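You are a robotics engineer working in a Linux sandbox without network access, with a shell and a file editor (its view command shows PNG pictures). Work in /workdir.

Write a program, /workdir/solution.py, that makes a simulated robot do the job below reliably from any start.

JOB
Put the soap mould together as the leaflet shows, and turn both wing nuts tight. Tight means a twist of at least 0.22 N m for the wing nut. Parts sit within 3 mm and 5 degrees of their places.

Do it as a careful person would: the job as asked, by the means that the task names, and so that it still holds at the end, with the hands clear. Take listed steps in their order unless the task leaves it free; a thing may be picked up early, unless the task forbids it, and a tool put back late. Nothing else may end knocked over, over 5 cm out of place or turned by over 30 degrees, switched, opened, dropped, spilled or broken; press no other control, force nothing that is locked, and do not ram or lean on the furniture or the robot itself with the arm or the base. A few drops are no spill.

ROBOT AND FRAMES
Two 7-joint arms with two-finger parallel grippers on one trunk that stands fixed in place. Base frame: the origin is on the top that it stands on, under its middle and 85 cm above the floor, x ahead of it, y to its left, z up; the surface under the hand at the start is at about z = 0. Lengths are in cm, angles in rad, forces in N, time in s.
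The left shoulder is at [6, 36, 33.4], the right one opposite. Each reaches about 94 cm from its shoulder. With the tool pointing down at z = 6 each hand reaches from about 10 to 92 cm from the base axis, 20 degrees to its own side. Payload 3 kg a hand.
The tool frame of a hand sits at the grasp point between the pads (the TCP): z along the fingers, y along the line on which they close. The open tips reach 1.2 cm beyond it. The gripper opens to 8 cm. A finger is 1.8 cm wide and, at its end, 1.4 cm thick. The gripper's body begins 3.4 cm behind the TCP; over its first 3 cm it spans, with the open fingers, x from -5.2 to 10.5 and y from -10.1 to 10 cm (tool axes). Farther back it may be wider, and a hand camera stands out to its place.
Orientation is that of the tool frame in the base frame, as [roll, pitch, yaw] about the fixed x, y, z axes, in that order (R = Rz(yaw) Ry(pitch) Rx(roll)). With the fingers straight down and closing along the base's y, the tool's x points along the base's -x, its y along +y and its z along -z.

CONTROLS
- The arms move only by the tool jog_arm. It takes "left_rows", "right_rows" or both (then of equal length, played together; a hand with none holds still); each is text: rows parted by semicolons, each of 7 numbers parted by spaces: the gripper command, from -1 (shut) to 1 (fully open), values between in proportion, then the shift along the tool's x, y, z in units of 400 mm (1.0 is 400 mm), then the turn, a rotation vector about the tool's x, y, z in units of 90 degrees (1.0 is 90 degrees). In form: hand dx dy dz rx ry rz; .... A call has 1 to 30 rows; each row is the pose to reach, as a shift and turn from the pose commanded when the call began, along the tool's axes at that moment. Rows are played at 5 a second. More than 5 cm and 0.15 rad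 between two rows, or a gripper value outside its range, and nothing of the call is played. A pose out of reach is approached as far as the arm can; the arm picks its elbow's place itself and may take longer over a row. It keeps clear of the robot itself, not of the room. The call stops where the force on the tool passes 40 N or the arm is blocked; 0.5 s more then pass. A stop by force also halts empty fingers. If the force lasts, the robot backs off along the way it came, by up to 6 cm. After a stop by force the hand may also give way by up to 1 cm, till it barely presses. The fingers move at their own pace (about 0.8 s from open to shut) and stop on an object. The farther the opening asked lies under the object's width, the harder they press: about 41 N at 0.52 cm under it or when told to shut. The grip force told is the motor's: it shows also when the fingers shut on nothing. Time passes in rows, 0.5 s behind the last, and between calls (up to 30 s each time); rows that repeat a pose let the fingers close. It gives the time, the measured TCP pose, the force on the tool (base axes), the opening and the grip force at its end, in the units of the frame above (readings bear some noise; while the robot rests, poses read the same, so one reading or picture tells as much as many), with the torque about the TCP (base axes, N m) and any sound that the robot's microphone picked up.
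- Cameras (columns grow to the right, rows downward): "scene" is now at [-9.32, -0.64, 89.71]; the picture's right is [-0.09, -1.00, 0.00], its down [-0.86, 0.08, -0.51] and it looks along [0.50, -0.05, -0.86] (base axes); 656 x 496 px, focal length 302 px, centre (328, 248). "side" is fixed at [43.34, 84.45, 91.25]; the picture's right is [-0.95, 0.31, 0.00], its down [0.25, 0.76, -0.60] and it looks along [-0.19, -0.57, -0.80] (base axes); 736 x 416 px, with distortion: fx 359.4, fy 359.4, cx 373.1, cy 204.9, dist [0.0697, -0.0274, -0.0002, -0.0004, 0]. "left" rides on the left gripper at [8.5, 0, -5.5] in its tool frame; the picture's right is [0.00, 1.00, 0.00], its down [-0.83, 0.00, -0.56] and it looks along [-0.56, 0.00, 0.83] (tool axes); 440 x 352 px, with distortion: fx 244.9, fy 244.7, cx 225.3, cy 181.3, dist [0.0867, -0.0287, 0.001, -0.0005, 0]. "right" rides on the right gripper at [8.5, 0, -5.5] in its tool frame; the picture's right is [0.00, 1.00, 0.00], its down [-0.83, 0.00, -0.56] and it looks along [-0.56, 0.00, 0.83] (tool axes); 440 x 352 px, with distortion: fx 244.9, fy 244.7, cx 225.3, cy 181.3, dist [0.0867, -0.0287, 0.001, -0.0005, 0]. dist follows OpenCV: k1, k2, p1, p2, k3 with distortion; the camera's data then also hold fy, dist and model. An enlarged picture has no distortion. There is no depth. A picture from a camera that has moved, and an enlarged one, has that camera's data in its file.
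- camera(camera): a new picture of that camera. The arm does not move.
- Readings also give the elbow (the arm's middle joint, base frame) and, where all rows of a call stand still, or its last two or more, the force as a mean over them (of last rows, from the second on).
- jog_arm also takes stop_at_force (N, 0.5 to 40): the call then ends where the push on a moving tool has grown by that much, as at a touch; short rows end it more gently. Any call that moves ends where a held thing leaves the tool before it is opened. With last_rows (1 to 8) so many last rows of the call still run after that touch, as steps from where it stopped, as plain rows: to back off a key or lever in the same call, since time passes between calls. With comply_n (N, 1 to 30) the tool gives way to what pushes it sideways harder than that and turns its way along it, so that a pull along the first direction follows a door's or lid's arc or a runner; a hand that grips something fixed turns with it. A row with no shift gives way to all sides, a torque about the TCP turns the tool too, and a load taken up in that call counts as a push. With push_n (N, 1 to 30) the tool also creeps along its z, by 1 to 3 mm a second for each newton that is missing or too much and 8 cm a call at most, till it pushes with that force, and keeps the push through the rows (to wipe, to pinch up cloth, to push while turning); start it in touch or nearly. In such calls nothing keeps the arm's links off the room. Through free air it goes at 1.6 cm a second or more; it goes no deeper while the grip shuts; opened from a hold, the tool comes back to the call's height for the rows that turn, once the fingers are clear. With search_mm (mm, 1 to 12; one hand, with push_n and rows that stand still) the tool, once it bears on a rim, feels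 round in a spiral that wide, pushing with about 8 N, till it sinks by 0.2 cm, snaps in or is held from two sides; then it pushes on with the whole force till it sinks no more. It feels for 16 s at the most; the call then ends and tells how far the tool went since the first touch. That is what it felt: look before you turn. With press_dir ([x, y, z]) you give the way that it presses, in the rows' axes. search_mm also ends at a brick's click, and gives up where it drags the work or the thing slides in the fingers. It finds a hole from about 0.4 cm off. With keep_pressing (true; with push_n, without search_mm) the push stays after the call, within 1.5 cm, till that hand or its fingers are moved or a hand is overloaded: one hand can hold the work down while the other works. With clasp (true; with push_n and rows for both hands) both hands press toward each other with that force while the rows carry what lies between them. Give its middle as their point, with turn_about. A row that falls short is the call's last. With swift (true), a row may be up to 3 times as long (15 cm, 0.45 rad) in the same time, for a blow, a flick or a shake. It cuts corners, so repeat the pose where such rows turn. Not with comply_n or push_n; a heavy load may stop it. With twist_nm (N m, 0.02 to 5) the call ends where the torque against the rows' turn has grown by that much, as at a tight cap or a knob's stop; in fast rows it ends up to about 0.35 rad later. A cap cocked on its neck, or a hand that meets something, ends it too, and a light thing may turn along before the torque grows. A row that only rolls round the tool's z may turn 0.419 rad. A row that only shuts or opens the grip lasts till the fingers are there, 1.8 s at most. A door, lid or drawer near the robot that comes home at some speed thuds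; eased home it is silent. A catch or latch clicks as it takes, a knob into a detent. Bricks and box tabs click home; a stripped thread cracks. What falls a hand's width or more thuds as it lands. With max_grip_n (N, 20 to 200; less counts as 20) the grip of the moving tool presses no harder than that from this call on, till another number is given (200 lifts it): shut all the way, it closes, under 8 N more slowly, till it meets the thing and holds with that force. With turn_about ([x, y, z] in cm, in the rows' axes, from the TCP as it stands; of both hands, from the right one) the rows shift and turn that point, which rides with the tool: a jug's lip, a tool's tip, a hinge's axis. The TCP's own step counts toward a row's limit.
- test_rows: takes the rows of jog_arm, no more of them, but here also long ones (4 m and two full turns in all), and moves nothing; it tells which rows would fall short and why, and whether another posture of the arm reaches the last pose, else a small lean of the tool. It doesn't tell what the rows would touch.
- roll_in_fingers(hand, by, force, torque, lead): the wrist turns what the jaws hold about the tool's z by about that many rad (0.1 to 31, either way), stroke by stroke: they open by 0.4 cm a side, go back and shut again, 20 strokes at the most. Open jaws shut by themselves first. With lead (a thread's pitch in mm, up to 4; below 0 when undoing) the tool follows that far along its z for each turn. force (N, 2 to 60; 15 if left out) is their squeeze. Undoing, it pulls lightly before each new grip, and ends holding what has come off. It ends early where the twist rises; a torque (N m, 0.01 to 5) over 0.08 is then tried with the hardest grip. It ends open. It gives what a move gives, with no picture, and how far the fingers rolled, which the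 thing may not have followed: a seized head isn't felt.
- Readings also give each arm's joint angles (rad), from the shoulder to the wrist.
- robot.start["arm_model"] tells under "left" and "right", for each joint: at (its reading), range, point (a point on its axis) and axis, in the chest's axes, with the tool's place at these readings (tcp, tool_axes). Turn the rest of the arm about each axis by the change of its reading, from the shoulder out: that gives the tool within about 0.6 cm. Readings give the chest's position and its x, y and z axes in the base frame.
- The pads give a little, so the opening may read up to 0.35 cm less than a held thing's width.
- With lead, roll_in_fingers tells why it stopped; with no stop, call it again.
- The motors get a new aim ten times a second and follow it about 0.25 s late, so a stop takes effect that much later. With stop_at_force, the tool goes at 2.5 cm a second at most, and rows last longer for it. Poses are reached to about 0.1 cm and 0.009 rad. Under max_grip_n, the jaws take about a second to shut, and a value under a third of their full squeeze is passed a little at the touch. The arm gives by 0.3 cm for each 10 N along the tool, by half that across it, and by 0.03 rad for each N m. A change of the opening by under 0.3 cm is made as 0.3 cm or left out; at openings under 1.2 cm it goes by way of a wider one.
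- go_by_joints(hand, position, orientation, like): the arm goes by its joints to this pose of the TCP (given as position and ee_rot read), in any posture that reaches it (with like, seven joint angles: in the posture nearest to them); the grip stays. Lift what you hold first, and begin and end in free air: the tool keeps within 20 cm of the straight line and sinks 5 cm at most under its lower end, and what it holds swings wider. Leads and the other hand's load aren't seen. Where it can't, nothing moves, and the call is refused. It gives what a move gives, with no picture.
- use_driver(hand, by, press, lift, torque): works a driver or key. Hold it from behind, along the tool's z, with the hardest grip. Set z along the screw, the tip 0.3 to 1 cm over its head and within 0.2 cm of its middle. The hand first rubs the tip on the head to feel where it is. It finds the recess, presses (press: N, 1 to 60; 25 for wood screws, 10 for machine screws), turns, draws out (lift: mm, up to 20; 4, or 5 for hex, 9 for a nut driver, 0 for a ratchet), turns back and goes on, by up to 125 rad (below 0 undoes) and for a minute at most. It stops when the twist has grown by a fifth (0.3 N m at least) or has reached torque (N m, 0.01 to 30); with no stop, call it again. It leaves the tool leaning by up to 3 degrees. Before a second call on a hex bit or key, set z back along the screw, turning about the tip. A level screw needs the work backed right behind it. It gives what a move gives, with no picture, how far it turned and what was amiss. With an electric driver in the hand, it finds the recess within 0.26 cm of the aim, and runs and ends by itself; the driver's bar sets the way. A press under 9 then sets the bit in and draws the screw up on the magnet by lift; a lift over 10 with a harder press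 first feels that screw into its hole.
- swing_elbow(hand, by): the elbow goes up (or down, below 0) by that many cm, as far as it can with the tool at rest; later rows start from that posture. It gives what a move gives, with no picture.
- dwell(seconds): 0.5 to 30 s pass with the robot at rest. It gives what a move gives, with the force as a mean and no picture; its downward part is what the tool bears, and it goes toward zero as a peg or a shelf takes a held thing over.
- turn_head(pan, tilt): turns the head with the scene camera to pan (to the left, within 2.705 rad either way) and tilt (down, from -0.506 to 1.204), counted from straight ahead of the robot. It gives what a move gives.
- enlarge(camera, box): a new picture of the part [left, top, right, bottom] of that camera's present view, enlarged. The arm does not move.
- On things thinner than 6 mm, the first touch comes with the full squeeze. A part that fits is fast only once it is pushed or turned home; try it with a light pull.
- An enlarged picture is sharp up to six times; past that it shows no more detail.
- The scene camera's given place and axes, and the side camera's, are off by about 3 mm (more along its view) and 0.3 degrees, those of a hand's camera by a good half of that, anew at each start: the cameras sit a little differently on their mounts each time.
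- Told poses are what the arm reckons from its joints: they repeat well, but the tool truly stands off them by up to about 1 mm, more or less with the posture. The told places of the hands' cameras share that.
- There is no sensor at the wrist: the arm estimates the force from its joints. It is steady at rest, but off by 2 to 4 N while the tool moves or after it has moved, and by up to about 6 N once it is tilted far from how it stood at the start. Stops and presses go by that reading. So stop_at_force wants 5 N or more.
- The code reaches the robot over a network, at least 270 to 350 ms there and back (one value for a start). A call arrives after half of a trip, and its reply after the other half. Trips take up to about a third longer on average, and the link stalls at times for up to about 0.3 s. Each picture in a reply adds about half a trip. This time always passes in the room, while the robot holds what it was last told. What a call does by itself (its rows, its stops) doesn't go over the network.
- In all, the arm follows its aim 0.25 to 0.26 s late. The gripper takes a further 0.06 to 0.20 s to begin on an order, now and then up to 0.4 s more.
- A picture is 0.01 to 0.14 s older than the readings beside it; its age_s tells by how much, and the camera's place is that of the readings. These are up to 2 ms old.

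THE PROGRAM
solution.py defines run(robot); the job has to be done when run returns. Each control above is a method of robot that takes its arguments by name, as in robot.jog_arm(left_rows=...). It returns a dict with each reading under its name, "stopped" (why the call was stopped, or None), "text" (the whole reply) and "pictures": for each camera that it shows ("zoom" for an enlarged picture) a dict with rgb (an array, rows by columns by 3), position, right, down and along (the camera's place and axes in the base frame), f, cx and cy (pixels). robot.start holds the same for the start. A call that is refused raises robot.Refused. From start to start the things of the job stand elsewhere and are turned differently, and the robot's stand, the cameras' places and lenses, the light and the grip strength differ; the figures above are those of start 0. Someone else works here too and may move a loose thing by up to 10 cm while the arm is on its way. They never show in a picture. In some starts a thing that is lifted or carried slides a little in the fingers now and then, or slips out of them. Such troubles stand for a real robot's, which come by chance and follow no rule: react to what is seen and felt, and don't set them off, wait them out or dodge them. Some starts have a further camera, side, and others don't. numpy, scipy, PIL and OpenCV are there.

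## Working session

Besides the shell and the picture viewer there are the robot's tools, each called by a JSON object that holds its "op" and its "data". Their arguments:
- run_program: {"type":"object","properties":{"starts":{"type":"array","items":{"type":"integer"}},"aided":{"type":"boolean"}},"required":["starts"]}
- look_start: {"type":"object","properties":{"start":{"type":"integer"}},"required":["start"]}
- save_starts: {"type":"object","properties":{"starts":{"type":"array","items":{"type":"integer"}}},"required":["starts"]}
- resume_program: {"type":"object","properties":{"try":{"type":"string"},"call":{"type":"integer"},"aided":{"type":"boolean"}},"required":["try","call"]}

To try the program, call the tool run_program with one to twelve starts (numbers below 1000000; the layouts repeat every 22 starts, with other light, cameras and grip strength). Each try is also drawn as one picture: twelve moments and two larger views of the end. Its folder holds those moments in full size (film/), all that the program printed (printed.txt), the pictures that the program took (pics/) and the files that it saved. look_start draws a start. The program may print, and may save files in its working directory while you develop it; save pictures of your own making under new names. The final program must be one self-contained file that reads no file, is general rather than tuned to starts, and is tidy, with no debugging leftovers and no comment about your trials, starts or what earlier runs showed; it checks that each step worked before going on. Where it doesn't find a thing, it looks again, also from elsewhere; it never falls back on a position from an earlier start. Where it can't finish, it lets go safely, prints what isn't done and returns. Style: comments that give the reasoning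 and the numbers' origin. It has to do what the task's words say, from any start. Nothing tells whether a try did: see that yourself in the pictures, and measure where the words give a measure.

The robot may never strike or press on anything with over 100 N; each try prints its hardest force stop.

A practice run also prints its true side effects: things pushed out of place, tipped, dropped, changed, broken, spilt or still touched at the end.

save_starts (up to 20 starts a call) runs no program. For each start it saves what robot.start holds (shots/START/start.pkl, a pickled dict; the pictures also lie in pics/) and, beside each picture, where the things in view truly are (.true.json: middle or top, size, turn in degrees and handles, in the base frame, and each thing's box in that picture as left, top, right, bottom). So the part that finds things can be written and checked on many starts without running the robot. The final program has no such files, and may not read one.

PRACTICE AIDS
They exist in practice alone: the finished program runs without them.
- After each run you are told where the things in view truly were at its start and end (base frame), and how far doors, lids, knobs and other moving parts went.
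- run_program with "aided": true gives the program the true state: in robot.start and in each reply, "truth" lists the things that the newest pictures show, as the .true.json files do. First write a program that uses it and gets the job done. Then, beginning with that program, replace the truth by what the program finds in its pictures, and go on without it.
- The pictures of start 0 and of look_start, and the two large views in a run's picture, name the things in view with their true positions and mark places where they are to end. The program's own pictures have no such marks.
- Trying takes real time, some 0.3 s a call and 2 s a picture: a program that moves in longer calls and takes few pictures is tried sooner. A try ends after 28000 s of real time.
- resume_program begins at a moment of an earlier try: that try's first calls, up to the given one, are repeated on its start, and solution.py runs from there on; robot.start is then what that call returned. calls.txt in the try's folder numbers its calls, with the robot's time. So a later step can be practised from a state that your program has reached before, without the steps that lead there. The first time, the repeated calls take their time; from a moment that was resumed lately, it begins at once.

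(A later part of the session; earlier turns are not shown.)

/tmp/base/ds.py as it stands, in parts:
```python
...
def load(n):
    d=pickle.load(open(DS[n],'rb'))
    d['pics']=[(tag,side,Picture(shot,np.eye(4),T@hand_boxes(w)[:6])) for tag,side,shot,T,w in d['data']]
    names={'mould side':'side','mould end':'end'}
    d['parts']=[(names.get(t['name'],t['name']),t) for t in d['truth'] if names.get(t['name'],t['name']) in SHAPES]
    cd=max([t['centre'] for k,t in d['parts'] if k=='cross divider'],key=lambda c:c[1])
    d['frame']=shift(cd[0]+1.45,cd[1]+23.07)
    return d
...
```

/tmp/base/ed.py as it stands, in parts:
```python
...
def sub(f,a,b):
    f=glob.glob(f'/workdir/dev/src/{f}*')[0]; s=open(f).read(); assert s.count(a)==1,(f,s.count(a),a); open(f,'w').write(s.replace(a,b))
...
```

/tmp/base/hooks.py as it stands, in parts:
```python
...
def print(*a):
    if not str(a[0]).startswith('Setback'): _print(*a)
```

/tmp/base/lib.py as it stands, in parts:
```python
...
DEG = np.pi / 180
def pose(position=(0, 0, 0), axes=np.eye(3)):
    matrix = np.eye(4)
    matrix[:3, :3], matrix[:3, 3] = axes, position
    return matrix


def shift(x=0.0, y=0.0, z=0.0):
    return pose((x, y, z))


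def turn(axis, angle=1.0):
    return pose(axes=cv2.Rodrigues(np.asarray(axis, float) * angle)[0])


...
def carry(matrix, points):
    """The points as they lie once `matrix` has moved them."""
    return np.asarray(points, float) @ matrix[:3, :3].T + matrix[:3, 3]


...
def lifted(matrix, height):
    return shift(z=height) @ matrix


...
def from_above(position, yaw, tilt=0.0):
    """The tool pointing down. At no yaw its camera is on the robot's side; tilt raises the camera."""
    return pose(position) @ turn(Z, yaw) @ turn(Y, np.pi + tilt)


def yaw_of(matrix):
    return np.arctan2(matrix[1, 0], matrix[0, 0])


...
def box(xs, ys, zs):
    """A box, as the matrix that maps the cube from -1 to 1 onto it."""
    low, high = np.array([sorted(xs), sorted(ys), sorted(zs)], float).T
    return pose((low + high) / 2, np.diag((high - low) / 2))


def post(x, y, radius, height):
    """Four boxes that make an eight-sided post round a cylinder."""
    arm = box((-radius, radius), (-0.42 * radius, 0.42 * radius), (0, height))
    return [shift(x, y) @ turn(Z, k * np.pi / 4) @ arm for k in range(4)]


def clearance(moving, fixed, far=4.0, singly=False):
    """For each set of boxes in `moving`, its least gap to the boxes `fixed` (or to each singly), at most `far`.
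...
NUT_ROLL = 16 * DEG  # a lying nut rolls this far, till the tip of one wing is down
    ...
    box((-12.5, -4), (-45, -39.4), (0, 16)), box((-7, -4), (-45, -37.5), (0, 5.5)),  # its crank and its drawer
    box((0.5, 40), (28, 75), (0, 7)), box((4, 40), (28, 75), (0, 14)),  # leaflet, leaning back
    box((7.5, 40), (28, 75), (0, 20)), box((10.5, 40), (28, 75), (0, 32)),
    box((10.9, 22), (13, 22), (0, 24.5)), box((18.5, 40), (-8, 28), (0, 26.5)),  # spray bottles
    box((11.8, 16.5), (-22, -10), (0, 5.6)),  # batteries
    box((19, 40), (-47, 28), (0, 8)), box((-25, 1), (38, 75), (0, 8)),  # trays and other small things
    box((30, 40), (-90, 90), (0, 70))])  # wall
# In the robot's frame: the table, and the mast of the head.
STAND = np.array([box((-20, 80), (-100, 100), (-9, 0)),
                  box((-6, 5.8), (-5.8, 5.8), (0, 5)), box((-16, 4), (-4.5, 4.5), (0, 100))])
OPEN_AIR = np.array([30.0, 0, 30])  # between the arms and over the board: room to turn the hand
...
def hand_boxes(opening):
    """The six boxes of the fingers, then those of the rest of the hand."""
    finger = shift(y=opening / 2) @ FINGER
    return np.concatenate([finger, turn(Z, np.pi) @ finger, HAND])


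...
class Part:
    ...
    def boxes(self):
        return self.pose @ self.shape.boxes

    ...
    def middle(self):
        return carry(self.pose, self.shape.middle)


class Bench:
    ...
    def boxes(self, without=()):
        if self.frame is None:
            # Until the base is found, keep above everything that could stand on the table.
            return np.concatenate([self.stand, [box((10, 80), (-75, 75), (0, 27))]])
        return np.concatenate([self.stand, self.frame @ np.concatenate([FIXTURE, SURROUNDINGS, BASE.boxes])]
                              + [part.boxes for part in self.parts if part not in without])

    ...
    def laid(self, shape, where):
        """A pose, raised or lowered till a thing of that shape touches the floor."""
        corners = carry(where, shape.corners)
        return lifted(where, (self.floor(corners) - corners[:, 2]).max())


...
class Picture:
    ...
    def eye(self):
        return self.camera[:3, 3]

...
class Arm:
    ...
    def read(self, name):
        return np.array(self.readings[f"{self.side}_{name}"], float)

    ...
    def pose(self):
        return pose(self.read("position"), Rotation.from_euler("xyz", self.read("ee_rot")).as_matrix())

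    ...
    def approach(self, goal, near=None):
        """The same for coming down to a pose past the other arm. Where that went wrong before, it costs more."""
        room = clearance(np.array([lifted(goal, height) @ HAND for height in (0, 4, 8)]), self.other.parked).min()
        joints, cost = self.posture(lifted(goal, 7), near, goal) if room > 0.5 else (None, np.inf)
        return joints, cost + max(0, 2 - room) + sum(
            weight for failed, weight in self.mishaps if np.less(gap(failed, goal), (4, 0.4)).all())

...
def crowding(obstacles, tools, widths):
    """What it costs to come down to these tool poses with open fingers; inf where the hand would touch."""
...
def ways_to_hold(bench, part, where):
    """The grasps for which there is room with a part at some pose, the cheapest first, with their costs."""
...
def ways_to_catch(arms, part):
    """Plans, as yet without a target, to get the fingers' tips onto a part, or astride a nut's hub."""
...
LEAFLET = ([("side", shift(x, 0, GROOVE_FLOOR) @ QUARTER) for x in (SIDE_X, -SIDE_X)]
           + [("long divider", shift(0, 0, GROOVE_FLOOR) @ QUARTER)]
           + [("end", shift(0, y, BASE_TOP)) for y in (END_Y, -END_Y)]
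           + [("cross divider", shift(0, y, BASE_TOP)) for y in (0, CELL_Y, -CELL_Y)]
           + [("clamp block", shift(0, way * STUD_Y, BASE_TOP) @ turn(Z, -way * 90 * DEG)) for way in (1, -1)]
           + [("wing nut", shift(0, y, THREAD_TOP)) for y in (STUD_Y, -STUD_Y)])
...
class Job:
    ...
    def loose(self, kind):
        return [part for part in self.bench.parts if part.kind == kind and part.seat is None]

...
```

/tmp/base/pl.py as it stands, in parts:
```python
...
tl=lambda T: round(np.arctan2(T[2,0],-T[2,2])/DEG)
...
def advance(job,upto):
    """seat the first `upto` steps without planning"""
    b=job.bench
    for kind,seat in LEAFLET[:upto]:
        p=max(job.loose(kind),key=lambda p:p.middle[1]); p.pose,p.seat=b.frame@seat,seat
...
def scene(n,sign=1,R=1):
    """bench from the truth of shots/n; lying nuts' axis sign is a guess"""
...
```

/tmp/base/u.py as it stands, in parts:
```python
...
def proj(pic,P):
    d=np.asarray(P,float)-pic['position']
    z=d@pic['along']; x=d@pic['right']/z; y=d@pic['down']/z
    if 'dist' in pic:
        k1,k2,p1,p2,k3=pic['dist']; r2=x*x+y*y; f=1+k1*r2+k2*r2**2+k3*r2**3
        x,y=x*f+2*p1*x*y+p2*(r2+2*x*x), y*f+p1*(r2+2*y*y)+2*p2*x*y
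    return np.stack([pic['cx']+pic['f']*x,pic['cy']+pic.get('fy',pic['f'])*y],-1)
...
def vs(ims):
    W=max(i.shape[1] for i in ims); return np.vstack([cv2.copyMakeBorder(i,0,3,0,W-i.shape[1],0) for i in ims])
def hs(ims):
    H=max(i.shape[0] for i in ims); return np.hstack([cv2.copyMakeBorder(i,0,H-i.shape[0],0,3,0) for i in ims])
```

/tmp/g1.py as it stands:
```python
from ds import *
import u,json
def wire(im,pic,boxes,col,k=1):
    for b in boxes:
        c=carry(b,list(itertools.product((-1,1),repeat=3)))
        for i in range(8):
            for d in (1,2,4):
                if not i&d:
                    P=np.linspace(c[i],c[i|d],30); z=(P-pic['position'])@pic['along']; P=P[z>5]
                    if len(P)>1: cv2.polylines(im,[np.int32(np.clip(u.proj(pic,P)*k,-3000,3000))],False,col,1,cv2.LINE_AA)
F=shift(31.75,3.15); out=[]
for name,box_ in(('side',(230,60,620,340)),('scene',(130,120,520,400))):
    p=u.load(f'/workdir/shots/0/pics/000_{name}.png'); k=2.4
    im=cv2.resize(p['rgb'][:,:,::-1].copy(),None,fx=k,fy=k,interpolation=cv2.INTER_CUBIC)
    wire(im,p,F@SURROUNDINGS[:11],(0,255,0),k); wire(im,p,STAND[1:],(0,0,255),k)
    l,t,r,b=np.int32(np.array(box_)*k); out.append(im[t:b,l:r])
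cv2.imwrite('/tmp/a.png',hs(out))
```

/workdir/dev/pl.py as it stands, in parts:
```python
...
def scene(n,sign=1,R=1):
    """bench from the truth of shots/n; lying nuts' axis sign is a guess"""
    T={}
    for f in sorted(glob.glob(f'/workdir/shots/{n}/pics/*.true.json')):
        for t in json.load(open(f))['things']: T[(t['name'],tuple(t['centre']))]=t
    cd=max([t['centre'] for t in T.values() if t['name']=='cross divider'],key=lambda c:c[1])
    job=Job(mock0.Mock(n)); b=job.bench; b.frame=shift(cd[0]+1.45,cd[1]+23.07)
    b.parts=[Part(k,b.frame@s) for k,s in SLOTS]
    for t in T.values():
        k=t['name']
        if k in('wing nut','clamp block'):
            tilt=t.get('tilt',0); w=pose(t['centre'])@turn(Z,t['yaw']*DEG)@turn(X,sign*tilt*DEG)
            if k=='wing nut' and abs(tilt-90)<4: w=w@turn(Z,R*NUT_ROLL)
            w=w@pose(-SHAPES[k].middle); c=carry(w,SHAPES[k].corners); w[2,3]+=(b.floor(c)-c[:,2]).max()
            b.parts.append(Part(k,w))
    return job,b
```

View /tmp/a.png

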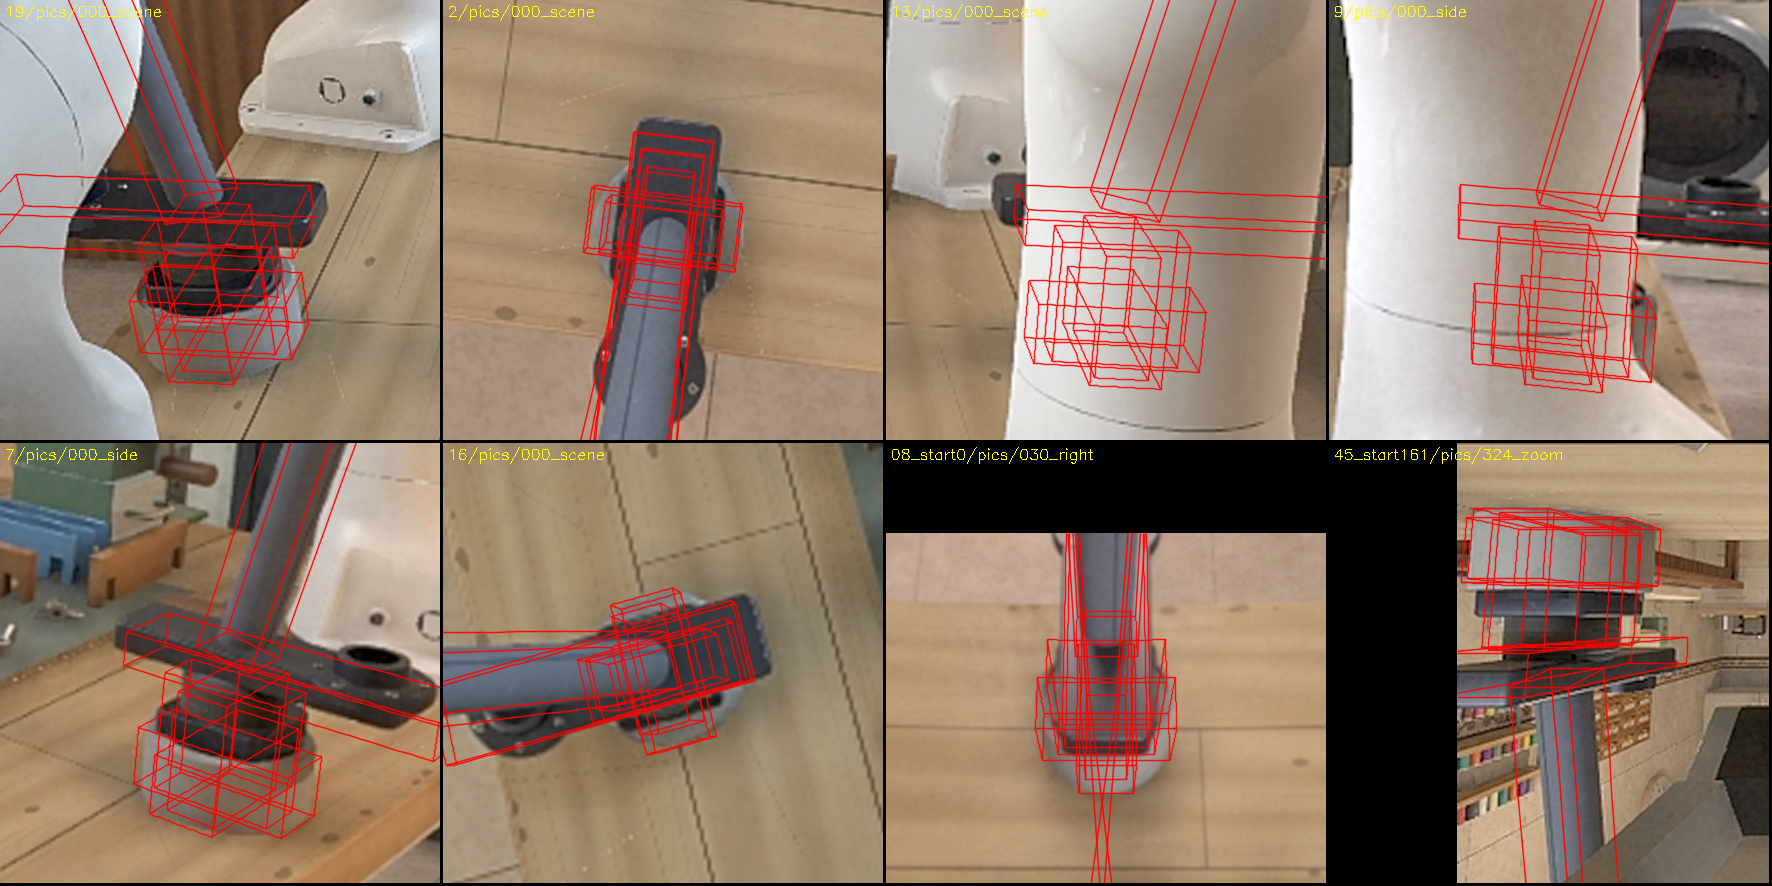

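```bash
cd /workdir && cat > /tmp/g4.py <<'E'
from ds import *
import u
exec(open('/tmp/g1.py').read().split('F=shift')[0].split('import u,json')[1])
import json
def frame(n):
    T=[t for f in glob.glob(f'/workdir/shots/{n}/pics/*.true.json') for t in json.load(open(f))['things'] if t['name']=='cross divider']
    cd=max([t['centre'] for t in T],key=lambda c:c[1]); return shift(cd[0]+1.45,cd[1]+23.07)
def sheet(M,P,fs,ppc):
  out=[]
  for n,c in fs:
    f=f'shots/{n}/pics/000_{c}'; F=frame(n)
    p=u.load(f); Q=carry(F,P); s=p['f']/((Q-p['position'])@p['along']); k=ppc/s
    im=cv2.resize(p['rgb'][:,:,::-1].copy(),None,fx=k,fy=k,interpolation=cv2.INTER_CUBIC); im=(255*(im/255.)**.8).astype(np.uint8); wire(im,p,F@np.array(M),(0,0,255),k)
    c=np.int32(u.proj(p,Q)*k); im=cv2.copyMakeBorder(im,900,900,900,900,0); im=im[c[1]+900-220:c[1]+900+220,c[0]+900-220:c[0]+900+220].copy(); cv2.putText(im,f[6:],(4,16),0,.5,(0,255,255)); out.append(im)
  return out
L=[shift(1.05,0,0)@turn(Y,27*DEG)@box((0,.5),(28.6,70),(0,30)),box((11.4,21),(15.3,19.5),(17,23.8)),*post(17,17.6,3.5,17)[::2]]
fs=[(19,'scene'),(10,'scene'),(17,'scene'),(6,'scene'),(2,'scene'),(16,'scene'),(12,'scene'),(4,'scene')]
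out=sheet(L,np.array([10,26,12.]),fs,11)
cv2.imwrite('/tmp/a.png',vs([hs(out[i:i+4]) for i in range(0,8,4)]))
E
PYTHONPATH=dev:$PYTHONPATH python /tmp/g4.py; cat /tmp/base/o1 /tmp/base/o2 | wc -l
```

```text
15
```

View /tmp/a.png

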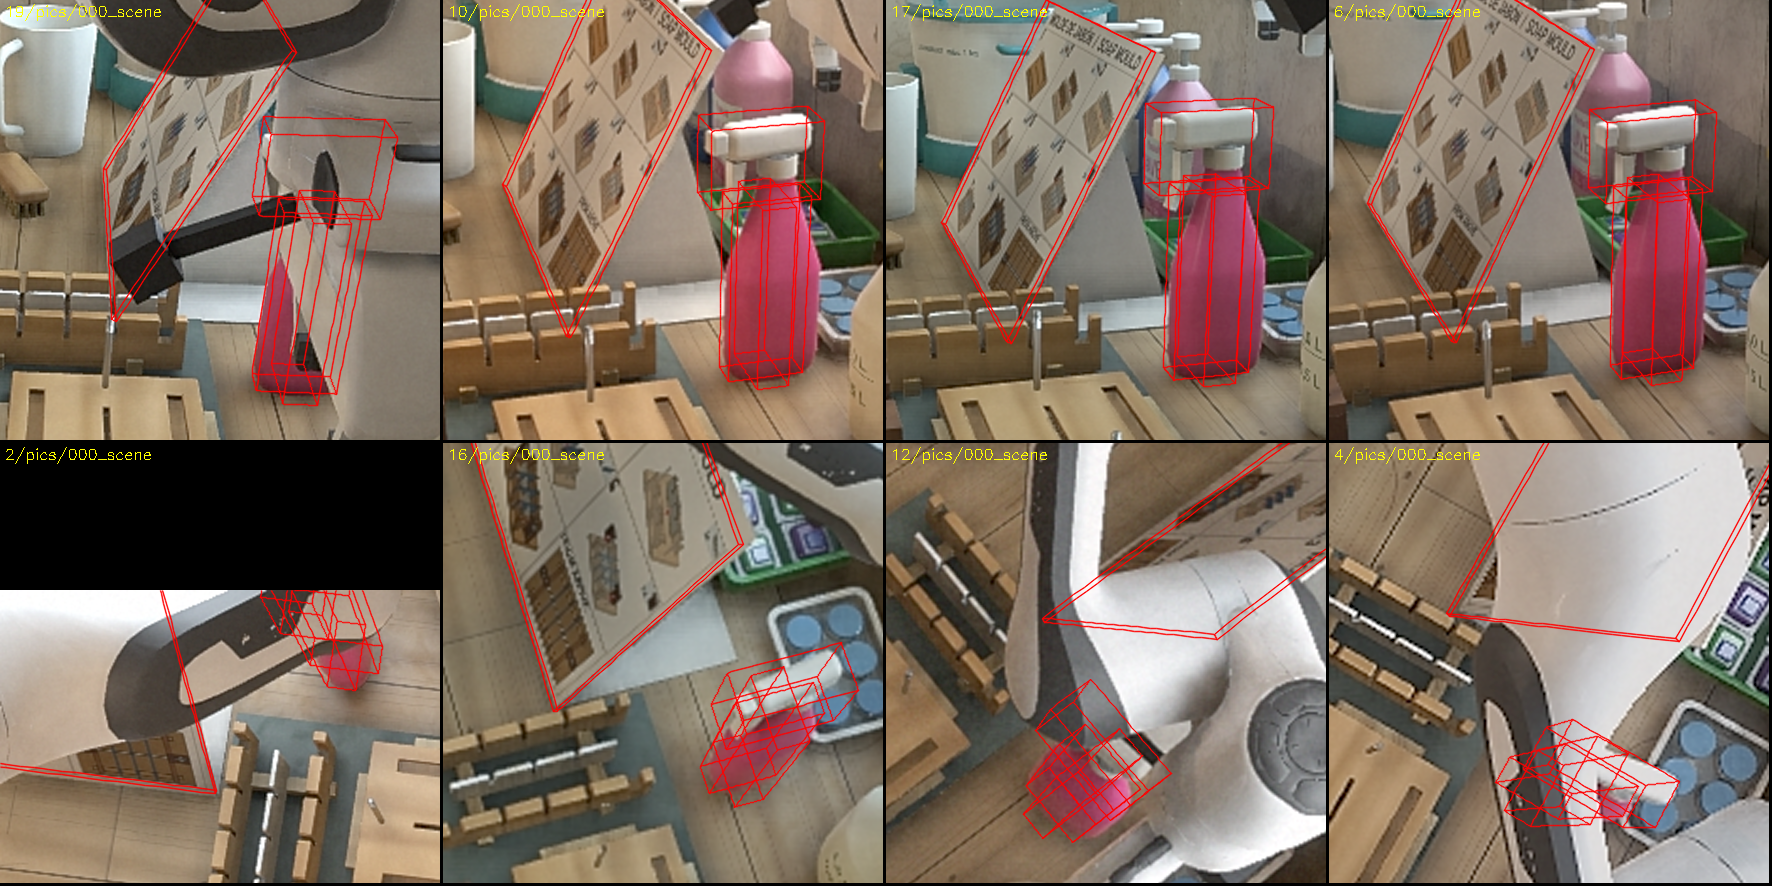

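```bash
cd /workdir && cat dev/ed.py && cat > /tmp/edit.py <<'E'
from ed import *
sub('25','''    box((0.5, 40), (28, 75), (0, 7)), box((4, 40), (28, 75), (0, 14)),  # leaflet, leaning back
    box((7.5, 40), (28, 75), (0, 20)), box((10.5, 40), (28, 75), (0, 32)),
    box((10.9, 22), (13, 22), (0, 24.5)), box((18.5, 40), (-8, 28), (0, 26.5)),  # spray bottles
''','''    box((-5, 7.5), (-47, -34.5), (0, 0.8)),  # its foot
    shift(0.4) @ turn(Y, 27 * DEG) @ box((0, 15), (28, 75), (0, 31.5)), box((13.5, 40), (28, 75), (0, 32)),  # leaflet
    box((13, 22), (13.5, 21.7), (0, 24.5)), box((10.9, 13), (14.5, 19.5), (14.5, 24.5)),  # spray bottle and its nozzle
    box((18.5, 40), (-8, 28), (0, 26.5)),  # pressure sprayer
''')
sub('25','''# In the robot's frame: the table, and the mast of the head.
STAND = np.array([box((-20, 80), (-100, 100), (-9, 0)),
                  box((-6, 5.8), (-5.8, 5.8), (0, 5)), box((-16, 4), (-4.5, 4.5), (0, 100))])''',
'''# In the robot's frame: the table, and the foot, the plate and the tube of the mast.
STAND = np.array([box((-20, 80), (-100, 100), (-9, 0)), *post(0, 0, 5.4, 8), box((-14, 7.8), (-3.2, 3.2), (8, 11.5)),
                  shift(z=10) @ turn(Y, -12 * DEG) @ box((-8, 3.5), (-3.5, 3.5), (0, 90))])''')
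E
PYTHONPATH=dev:$PYTHONPATH python /tmp/edit.py
cat > dev/k1.py <<'E'
from mc import *
def mk(n,xy,yaw,lying=0,absolute=True):
    job,b=scene(n); advance(job,11); nut=job.loose('wing nut')[0]
    R=turn(X,90*DEG)@turn(Z,lying*NUT_ROLL) if lying else np.eye(4)
    nut.pose=b.laid(nut.shape,(shift(*xy) if absolute else b.frame@shift(*xy))@turn(Z,yaw*DEG)@R@pose(-nut.shape.middle)); return job,b,nut,LEAFLET[11][1]
CASES={'165':(11,(32.8,-29.7),123,0),'165b':(11,(35.2,-26.0),50,1),'165c':(11,(35.2,-26.0),230,-1),'167':(13,(41.4,13.9),107,0),'170':(16,(7.5,-3.9),117,1),'170b':(16,(7.5,-3.9),117,-1),'170c':(16,(7.5,-3.9),-63,1),'170d':(16,(7.5,-3.9),-63,-1)}
if __name__=='__main__':
  for k in sys.argv[1:]:
    job,b,nut,seat=mk(*CASES[k]); t0=time.time()
    ways=ways_to_hold(b,nut,nut.pose); r=[(g.width,tl(nut.pose@g.tool),round(yaw_of(nut.pose@g.tool)/DEG),[round(float(a.approach(nut.pose@g.tool)[1]),1) for a in (job.left,job.right)]) for c,g in ways[:60]]
    print(k,'rel',(nut.middle-b.frame[:3,3]).round(1),'axis',nut.pose[:3,2].round(1),'ways',len(ways),'reach',sum(min(x[3])<99 for x in r),r[:6])
    print('   catch',len(ways_to_catch(job.arms,nut)),f'{time.time()-t0:.0f}s',flush=True)
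E
dev/py dev/k1.py 165 165b 165c 167 170 170b 170c 170d; grep -h "^ *[0-9]* .* w 0\.[0-9]* " runs/044_start150/log.txt | grep -o " w 0\.[0-9]*" | sort | uniq -c
```

```text
import glob
def sub(f,a,b):
    f=glob.glob(f'/workdir/dev/src/{f}*')[0]; s=open(f).read(); assert s.count(a)==1,(f,s.count(a),a); open(f,'w').write(s.replace(a,b))
def cut(f,a,b,new):
    """replace from the start of a up to the start of b (None: end of file)"""
    f=glob.glob(f'/workdir/dev/src/{f}*')[0]; s=open(f).read(); assert s.count(a)==1,(f,s.count(a),a); i=s.index(a); j=len(s) if b is None else s.index(b,i); open(f,'w').write(s[:i]+new+s[j:])
165 rel [ -4.  -32.9   1. ] axis [0. 0. 1.] ways 0 reach 0 []
   catch 0 1s
165b rel [ -1.5 -29.2   1.7] axis [ 0.8 -0.6  0. ] ways 0 reach 0 []
   catch 19 0s
165c rel [ -1.5 -29.2   1.7] axis [-0.8  0.6  0. ] ways 1 reach 1 [(4.1, -20, 134, [0.0, inf])]
   catch 17 0s
167 rel [ 4.6 20.7  1.9] axis [0. 0. 1.] ways 0 reach 0 []
   catch 4 0s
170 rel [-24.2  -7.1   0.8] axis [0.9 0.5 0. ] ways 0 reach 0 []
   catch 0 0s
170b rel [-24.2  -7.1   0.8] axis [0.9 0.5 0. ] ways 0 reach 0 []
   catch 0 0s
170c rel [-24.2  -7.1   0.8] axis [-0.9 -0.5  0. ] ways 0 reach 0 []
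   catch 0 0s
170d rel [-24.2  -7.1   0.8] axis [-0.9 -0.5  0. ] ways 0 reach 0 []
   catch 0 0s
     33  w 0.33
```

```bash
cd /workdir && cat > dev/k2.py <<'E'
from k1 import *
def pushers(b,nut,way,rolls):
    keys=list(itertools.product(range(0,360,30),range(-50,51,10),rolls))
    T=np.array([from_above((0,0,0),h*DEG,t*DEG)@turn(X,r*DEG) for h,t,r in keys])
    tips=np.array([carry(t,list(itertools.product((-.9,.9),(-1.4,1.4),(1.2,)))) for t in T])
    floor=carry(nut.pose,nut.shape.corners)[:,2].min()
    T[:,:2,3]=nut.middle[:2]-tips.mean(1)[:,:2]; T[:,2,3]=floor+.25-tips[:,:,2].min(1)
    f=hand_boxes(0)[:6]; out=np.zeros(len(T),bool)
    for _ in range(25):
        near=np.min([clearance(lifted(T[:,None]@f,z),nut.boxes) for z in (0,1.5)],0)<.3
        if not near.any(): break
        T[near,:3,3]-=.25*way
    return keys,T
for k in sys.argv[1:]:
    job,b,nut,seat=mk(*CASES[k]); ob=b.boxes((nut,)); print(k)
    for a in range(0,360,30):
        way=carry(turn(Z,a*DEG),X)
        bottom=carry(nut.pose,nut.shape.corners)[:,2].min(); rising=ob[:,2,3]+np.abs(ob[:,2,:3]).sum(1)>bottom+.3
        free=[clearance(pose(l*way)@nut.boxes,ob[rising])>min(.1,clearance(nut.boxes,ob[rising])-.05) for l in (1,2,3)]
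        if not all(free): continue
        keys,T=pushers(b,nut,way,(-30,-15,0,15,30))
        c=np.max([crowding(ob,pose(l*way)@T,[0]*len(T)) for l in (0,1.5,3)],0); ok=np.flatnonzero(c<np.inf)
        r=[(keys[i],[round(float(x.approach(T[i])[1]),1) for x in (job.left,job.right)]) for i in ok[c[ok].argsort()][:60]]; r=[x for x in r if min(x[1])<9]
        print('  way',a,'free',len(ok),'level',sum(keys[i][2]==0 for i in ok),'reach',len(r),'level',sum(x[0][2]==0 for x in r),r[:3],flush=True)
E
dev/py dev/k2.py 165 165b 167 170 170c | cut -c1-200;  cat /tmp/base/o1 /tmp/base/o2 | wc -l
```

```text
165
  way 0 free 0 level 0 reach 0 level 0 []
  way 180 free 0 level 0 reach 0 level 0 []
165b
  way 90 free 0 level 0 reach 0 level 0 []
  way 240 free 0 level 0 reach 0 level 0 []
  way 270 free 14 level 7 reach 14 level 7 [((270, 0, 0), [0.0, inf]), ((300, -10, 15), [0.0, 1.5]), ((300, -10, 0), [0.0, inf])]
167
  way 0 free 0 level 0 reach 0 level 0 []
  way 30 free 0 level 0 reach 0 level 0 []
  way 60 free 0 level 0 reach 0 level 0 []
  way 90 free 0 level 0 reach 0 level 0 []
  way 270 free 0 level 0 reach 0 level 0 []
  way 300 free 0 level 0 reach 0 level 0 []
  way 330 free 0 level 0 reach 0 level 0 []
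170
  way 0 free 0 level 0 reach 0 level 0 []
  way 30 free 0 level 0 reach 0 level 0 []
  way 60 free 0 level 0 reach 0 level 0 []
  way 90 free 0 level 0 reach 0 level 0 []
  way 240 free 0 level 0 reach 0 level 0 []
  way 270 free 0 level 0 reach 0 level 0 []
  way 300 free 0 level 0 reach 0 level 0 []
  way 330 free 0 level 0 reach 0 level 0 []
170c
  way 0 free 0 level 0 reach 0 level 0 []
  way 30 free 0 level 0 reach 0 level 0 []
  way 60 free 0 level 0 reach 0 level 0 []
  way 90 free 1 level 0 reach 1 level 0 [((0, 40, -15), [0.0, inf])]
  way 240 free 0 level 0 reach 0 level 0 []
  way 270 free 0 level 0 reach 0 level 0 []
  way 300 free 0 level 0 reach 0 level 0 []
  way 330 free 0 level 0 reach 0 level 0 []
26
```

```bash
cd /workdir && python - <<'E'
import json,glob,numpy as np
for s,F,a in((167,(36.7,-6.85),370),(165,(36.75,3.2),520)):
    print(s)
    for f in sorted(glob.glob(f'runs/046_start{s}/pics/*_zoom.json')):
        n=int(f.split('/')[-1][:3])
        if a<n<a+150:
            d=json.load(open(f)); p=np.array(d['position']); al=np.array(d['along']); r=np.array(d['right']); dn=np.array(d['down'])
            tz=.83*al-.56*dn; tx=-.56*al-.83*dn; tcp=p-8.5*tx+5.5*tz
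            print(' ',n,'tcp rel',(tcp-[*F,0]).round(0),'tilt',round(np.degrees(np.arcsin(tx[2]))),'f',round(d['f']))
E
for r in runs/03[4-7]_start* runs/04[0234]_start*; do [ -f $r/log.txt ] && awk -v r=${r#runs/} '/take |set_down|put_in/{last=$0} / \. (go_|jog)/{prev=cur; cur=$0} /SETBACK.*(left the tool|not in the fingers)/{if(last!="" && (tk ~ /nut/)){s=1; split(prev,a,"F"); split(cur,b,"F"); gsub(/ +/," ",a[1]); gsub(/ +/," ",b[1]); printf "%s | %s ->%s\n", r, a[1], b[1]}} /take /{tk=$0} /recognise ->/{if(s && $5>0.48){gsub(/ +/," "); print "      found", $0; s=0}}' $r/log.txt; done | cut -c1-150
```

```text
167
  372 tcp rel [ -6. -21.  11.] tilt 0 f 849
  376 tcp rel [-13. -20.   7.] tilt 40 f 867
  385 tcp rel [-13. -21.   6.] tilt -21 f 252
  393 tcp rel [-13. -21.  13.] tilt 0 f 909
  395 tcp rel [ -7. -18.  12.] tilt 0 f 973
  398 tcp rel [-12. -21.   8.] tilt 0 f 879
  406 tcp rel [ 0. 11. 14.] tilt 0 f 252
  408 tcp rel [-0. 12. 13.] tilt 0 f 252
  410 tcp rel [ 0. 11. 13.] tilt -1 f 252
  416 tcp rel [ 0. 12. 16.] tilt 0 f 485
  420 tcp rel [-0. 11. 13.] tilt 0 f 314
  493 tcp rel [ 0. 11. 13.] tilt 0 f 275
  498 tcp rel [-11. -27.   7.] tilt 0 f 847
  511 tcp rel [-5. 18. 12.] tilt 17 f 892
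  513 tcp rel [ 1. 15. 14.] tilt 17 f 958
  515 tcp rel [  0. -11.  20.] tilt 0 f 1050
  517 tcp rel [ -0. -18.  19.] tilt 0 f 849
165
  578 tcp rel [-0. 11. 13.] tilt 0 f 281
  587 tcp rel [ -2. -20.   9.] tilt 0 f 1025
  595 tcp rel [  3. -19.  11.] tilt 0 f 983
  597 tcp rel [ -2. -22.  12.] tilt 0 f 1052
  600 tcp rel [ -2. -21.   9.] tilt 0 f 1025
  608 tcp rel [ -2. -24.  12.] tilt 0 f 1052
  611 tcp rel [  4. -24.  11.] tilt 0 f 849
  614 tcp rel [ -2. -23.   9.] tilt 0 f 1037
  622 tcp rel [ -2. -26.  12.] tilt 0 f 1060
  624 tcp rel [ -3. -19.  11.] tilt 0 f 848
  627 tcp rel [ -2. -25.   9.] tilt 0 f 917
  636 tcp rel [  4. -25.  11.] tilt 0 f 972
  639 tcp rel [ -6. -22.  11.] tilt 0 f 973
  643 tcp rel [ -2. -27.   9.] tilt -10 f 863
  651 tcp rel [ -3. -22.  10.] tilt 0 f 857
  653 tcp rel [ -3. -21.  10.] tilt 17 f 892
  657 tcp rel [ -2. -28.   9.] tilt 0 f 1025
  668 tcp rel [ -2. -21.  11.] tilt 0 f 849
034_start53 |  317 601.7 . go_ l [ 24.13 -21.85 8.09]  -> 318 604.3 . go_ l [ 24.19 -21.82 18.18] 
      found  323 612.2 recognise -> 0.69 [-13.29 -19.87 0.85] r[ -0.4 -0.5 117.1] 1.3s
034_start61 |  547 1115.6 . go_ l [ 24.4 -21.93 14.33]  -> 548 1120.5 . go_ l [ 23.18 -23.63 11.34] 
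      found  567 1154.2 recognise -> 0.80 [-11.74 -20.98 2.14] r[123.6 0.8 115.7] 1.2s
036_start85 |  411 771.2 . jog l [ 19.9 -26.76 8.02]  -> 412 772.9 . go_ l [ 21.2 -24.51 7.26] 
      found  418 781.8 recognise -> 0.74 [-17.62 -21.92 -0.06] r[ -0.8 1. -95.3] 0.9s
037_start89 |  298 540.2 . go_ l [ 22.62 -22.2 8.29]  -> 299 542.6 . go_ l [ 22.66 -22.29 17.1 ] 
      found  318 574.4 recognise -> 0.73 [-22.08 -19.11 1.27] r[122.6 -0.2 86.2] 1.0s
037_start89 |  345 659.0 . jog l [ 23.87 -22.5 4.01]  -> 346 660.8 . jog l [ 23.83 -22.51 3.04] 
      found  352 669.6 recognise -> 0.82 [-13.49 -22.48 2.12] r[123.4 -0.5 -61.5] 1.0s
037_start89 |  438 891.8 . jog l [ 24.27 -22.43 4.09]  -> 439 893.9 . go_ l [ 26.09 -25.69 7.83] 
      found  445 902.0 recognise -> 0.73 [-11.77 -24.66 1.59] r[ 92.4 14.2 164.3] 0.9s
037_start89 |  462 949.7 . jog r [24.16 19.45 4.35]  -> 463 951.5 . jog r [24.19 19.44 3.4 ] 
      found  469 960.0 recognise -> 0.67 [-12.84 20.92 0.9 ] r[-0.2 -0.1 -5.3] 0.9s
037_start89 |  475 985.2 . jog r [23.92 19.39 3.78]  -> 476 986.9 . jog r [23.93 19.39 3.68] 
      found  482 996.0 recognise -> 0.71 [-12.92 21.43 0.93] r[ 0.8 -1. 135.9] 0.9s
037_start89 |  488 1019.7 . jog r [23.65 19.46 3.67]  -> 489 1021.4 . jog r [23.73 19.53 3.75] 
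      found  495 1028.7 recognise -> 0.70 [-12.96 20.72 0.91] r[ 0. -0.4 4.4] 0.9s
037_start89 |  501 1054.9 . jog r [23.79 19.14 3.82]  -> 502 1056.5 . jog r [23.78 19.12 3.68] 
      found  508 1065.3 recognise -> 0.72 [-12.58 21.57 0.9 ] r[ 0.9 -0.4 129. ] 0.9s
037_start89 |  514 1090.6 . jog r [24.04 19.67 3.71]  -> 515 1092.3 . jog r [24.05 19.67 3.73] 
      found  521 1100.8 recognise -> 0.59 [-12.55 20.9 0.98] r[ 2.1 -3.1 -12.3] 1.1s
037_start89 |  528 1127.9 . jog r [24.1 18.84 3.81]  -> 529 1129.9 . jog r [24.14 18.92 3.7 ] 
      found  535 1138.3 recognise -> 0.63 [-12.87 20.36 0.9 ] r[ 0.8 0.3 23.8] 0.9s
037_start89 |  541 1165.9 . jog r [23.83 18.78 3.8 ]  -> 542 1167.7 . jog r [23.86 18.8 3.68] 
      found  548 1176.0 recognise -> 0.73 [-13. 21.18 0.93] r[ 0.8 -0.2 154. ] 0.9s
037_start89 |  554 1203.3 . jog r [24.02 19.57 3.81]  -> 555 1205.0 . jog r [24.08 19.59 3.69] 
      found  561 1215.1 recognise -> 0.63 [-12.86 21.71 0.86] r[-0. 0.3 24.4] 1.0s
037_start89 |  573 1257.6 . jog l [23.61 20.2 3.79]  -> 574 1259.4 . jog l [23.63 20.17 3.7 ] 
      found  580 1265.8 recognise -> 0.73 [-13.01 22.39 0.84] r[ -0.2 1.4 -29.9] 0.9s
037_start89 |  591 1308.6 . jog r [23.9 20.76 3.72]  -> 592 1310.5 . jog r [23.91 20.79 3.62] 
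      found  598 1320.9 recognise -> 0.73 [-12.33 22.54 0.92] r[ -0.1 -0.8 -77.4] 0.9s
037_start92 |  287 539.4 . go_ l [ 16.33 -14.81 14.17]  -> 288 541.2 . go_ l [ 17.31 -15.25 12.38] 
      found  308 574.9 recognise -> 0.72 [-23.96 -20.77 1.25] r[122.7 -0.5 -29.1] 1.0s
037_start93 |  438 838.2 . jog l [ 23.58 -17.58 4.09]  -> 439 840.1 . go_ l [ 28.15 -16.23 8.94] 
      found  459 873.1 recognise -> 0.68 [-11.13 -12.26 1.6 ] r[ 89.1 -15.9 -149.9] 0.9s
037_start95 |  484 1005.7 . jog l [ 24.21 -22.82 4.49]  -> 485 1007.6 . jog l [ 24.18 -22.94 3.41] 
      found  491 1016.9 recognise -> 0.67 [-11.62 -20.51 1.59] r[88.7 17.3 -3. ] 0.9s
040_start133 |  436 845.3 . jog l [ 24.66 -22.22 2.43]  -> 437 846.7 . jog l [ 24.62 -22.22 4.18] 
      found  443 856.4 recognise -> 0.67 [-13.42 -21.86 1.64] r[ 91.2 -16. 138.8] 1.0s
040_start89 |  446 854.0 . jog l [ 24.27 -22.89 4.41]  -> 447 855.7 . jog l [ 24.28 -23. 3.09] 
      found  453 864.8 recognise -> 0.71 [-12.63 -21.26 0.86] r[-0.6 -0.4 -1.1] 1.0s
042_start138 |  343 640.1 . go_ l [26.1 -8.09 22.88]  -> 344 644.2 . go_ l [ 24.93 -13.25 14.55] 
      found  350 653.1 recognise -> 0.58 [-13.72 -21.98 0.84] r[ 0.1 -0.2 18.2] 0.9s
043_start142 |  383 671.2 . jog l [ 23.98 -22.75 4.53]  -> 384 672.9 . jog l [ 23.98 -22.72 3.5 ] 
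      found  390 681.7 recognise -> 0.72 [-12. -21.77 1.61] r[ 91.7 -16.4 178.9] 0.9s
043_start148 |  289 510.6 . jog l [ 18.21 -27.83 7.23]  -> 290 512.5 . go_ l [ 22.77 -18.07 16.04] 
      found  308 543.1 recognise -> 0.67 [-12.61 -14.91 1.78] r[ 89.6 -16.7 -28.4] 0.9s
044_start156 |  410 786.9 . jog l [ 21.24 -14.23 4.49]  -> 411 788.8 . go_ l [ 23.41 -12.78 5.46] 
      found  417 797.4 recognise -> 0.71 [-13.58 -20.46 1.61] r[ 89. 17.1 -15.6] 0.9s
```

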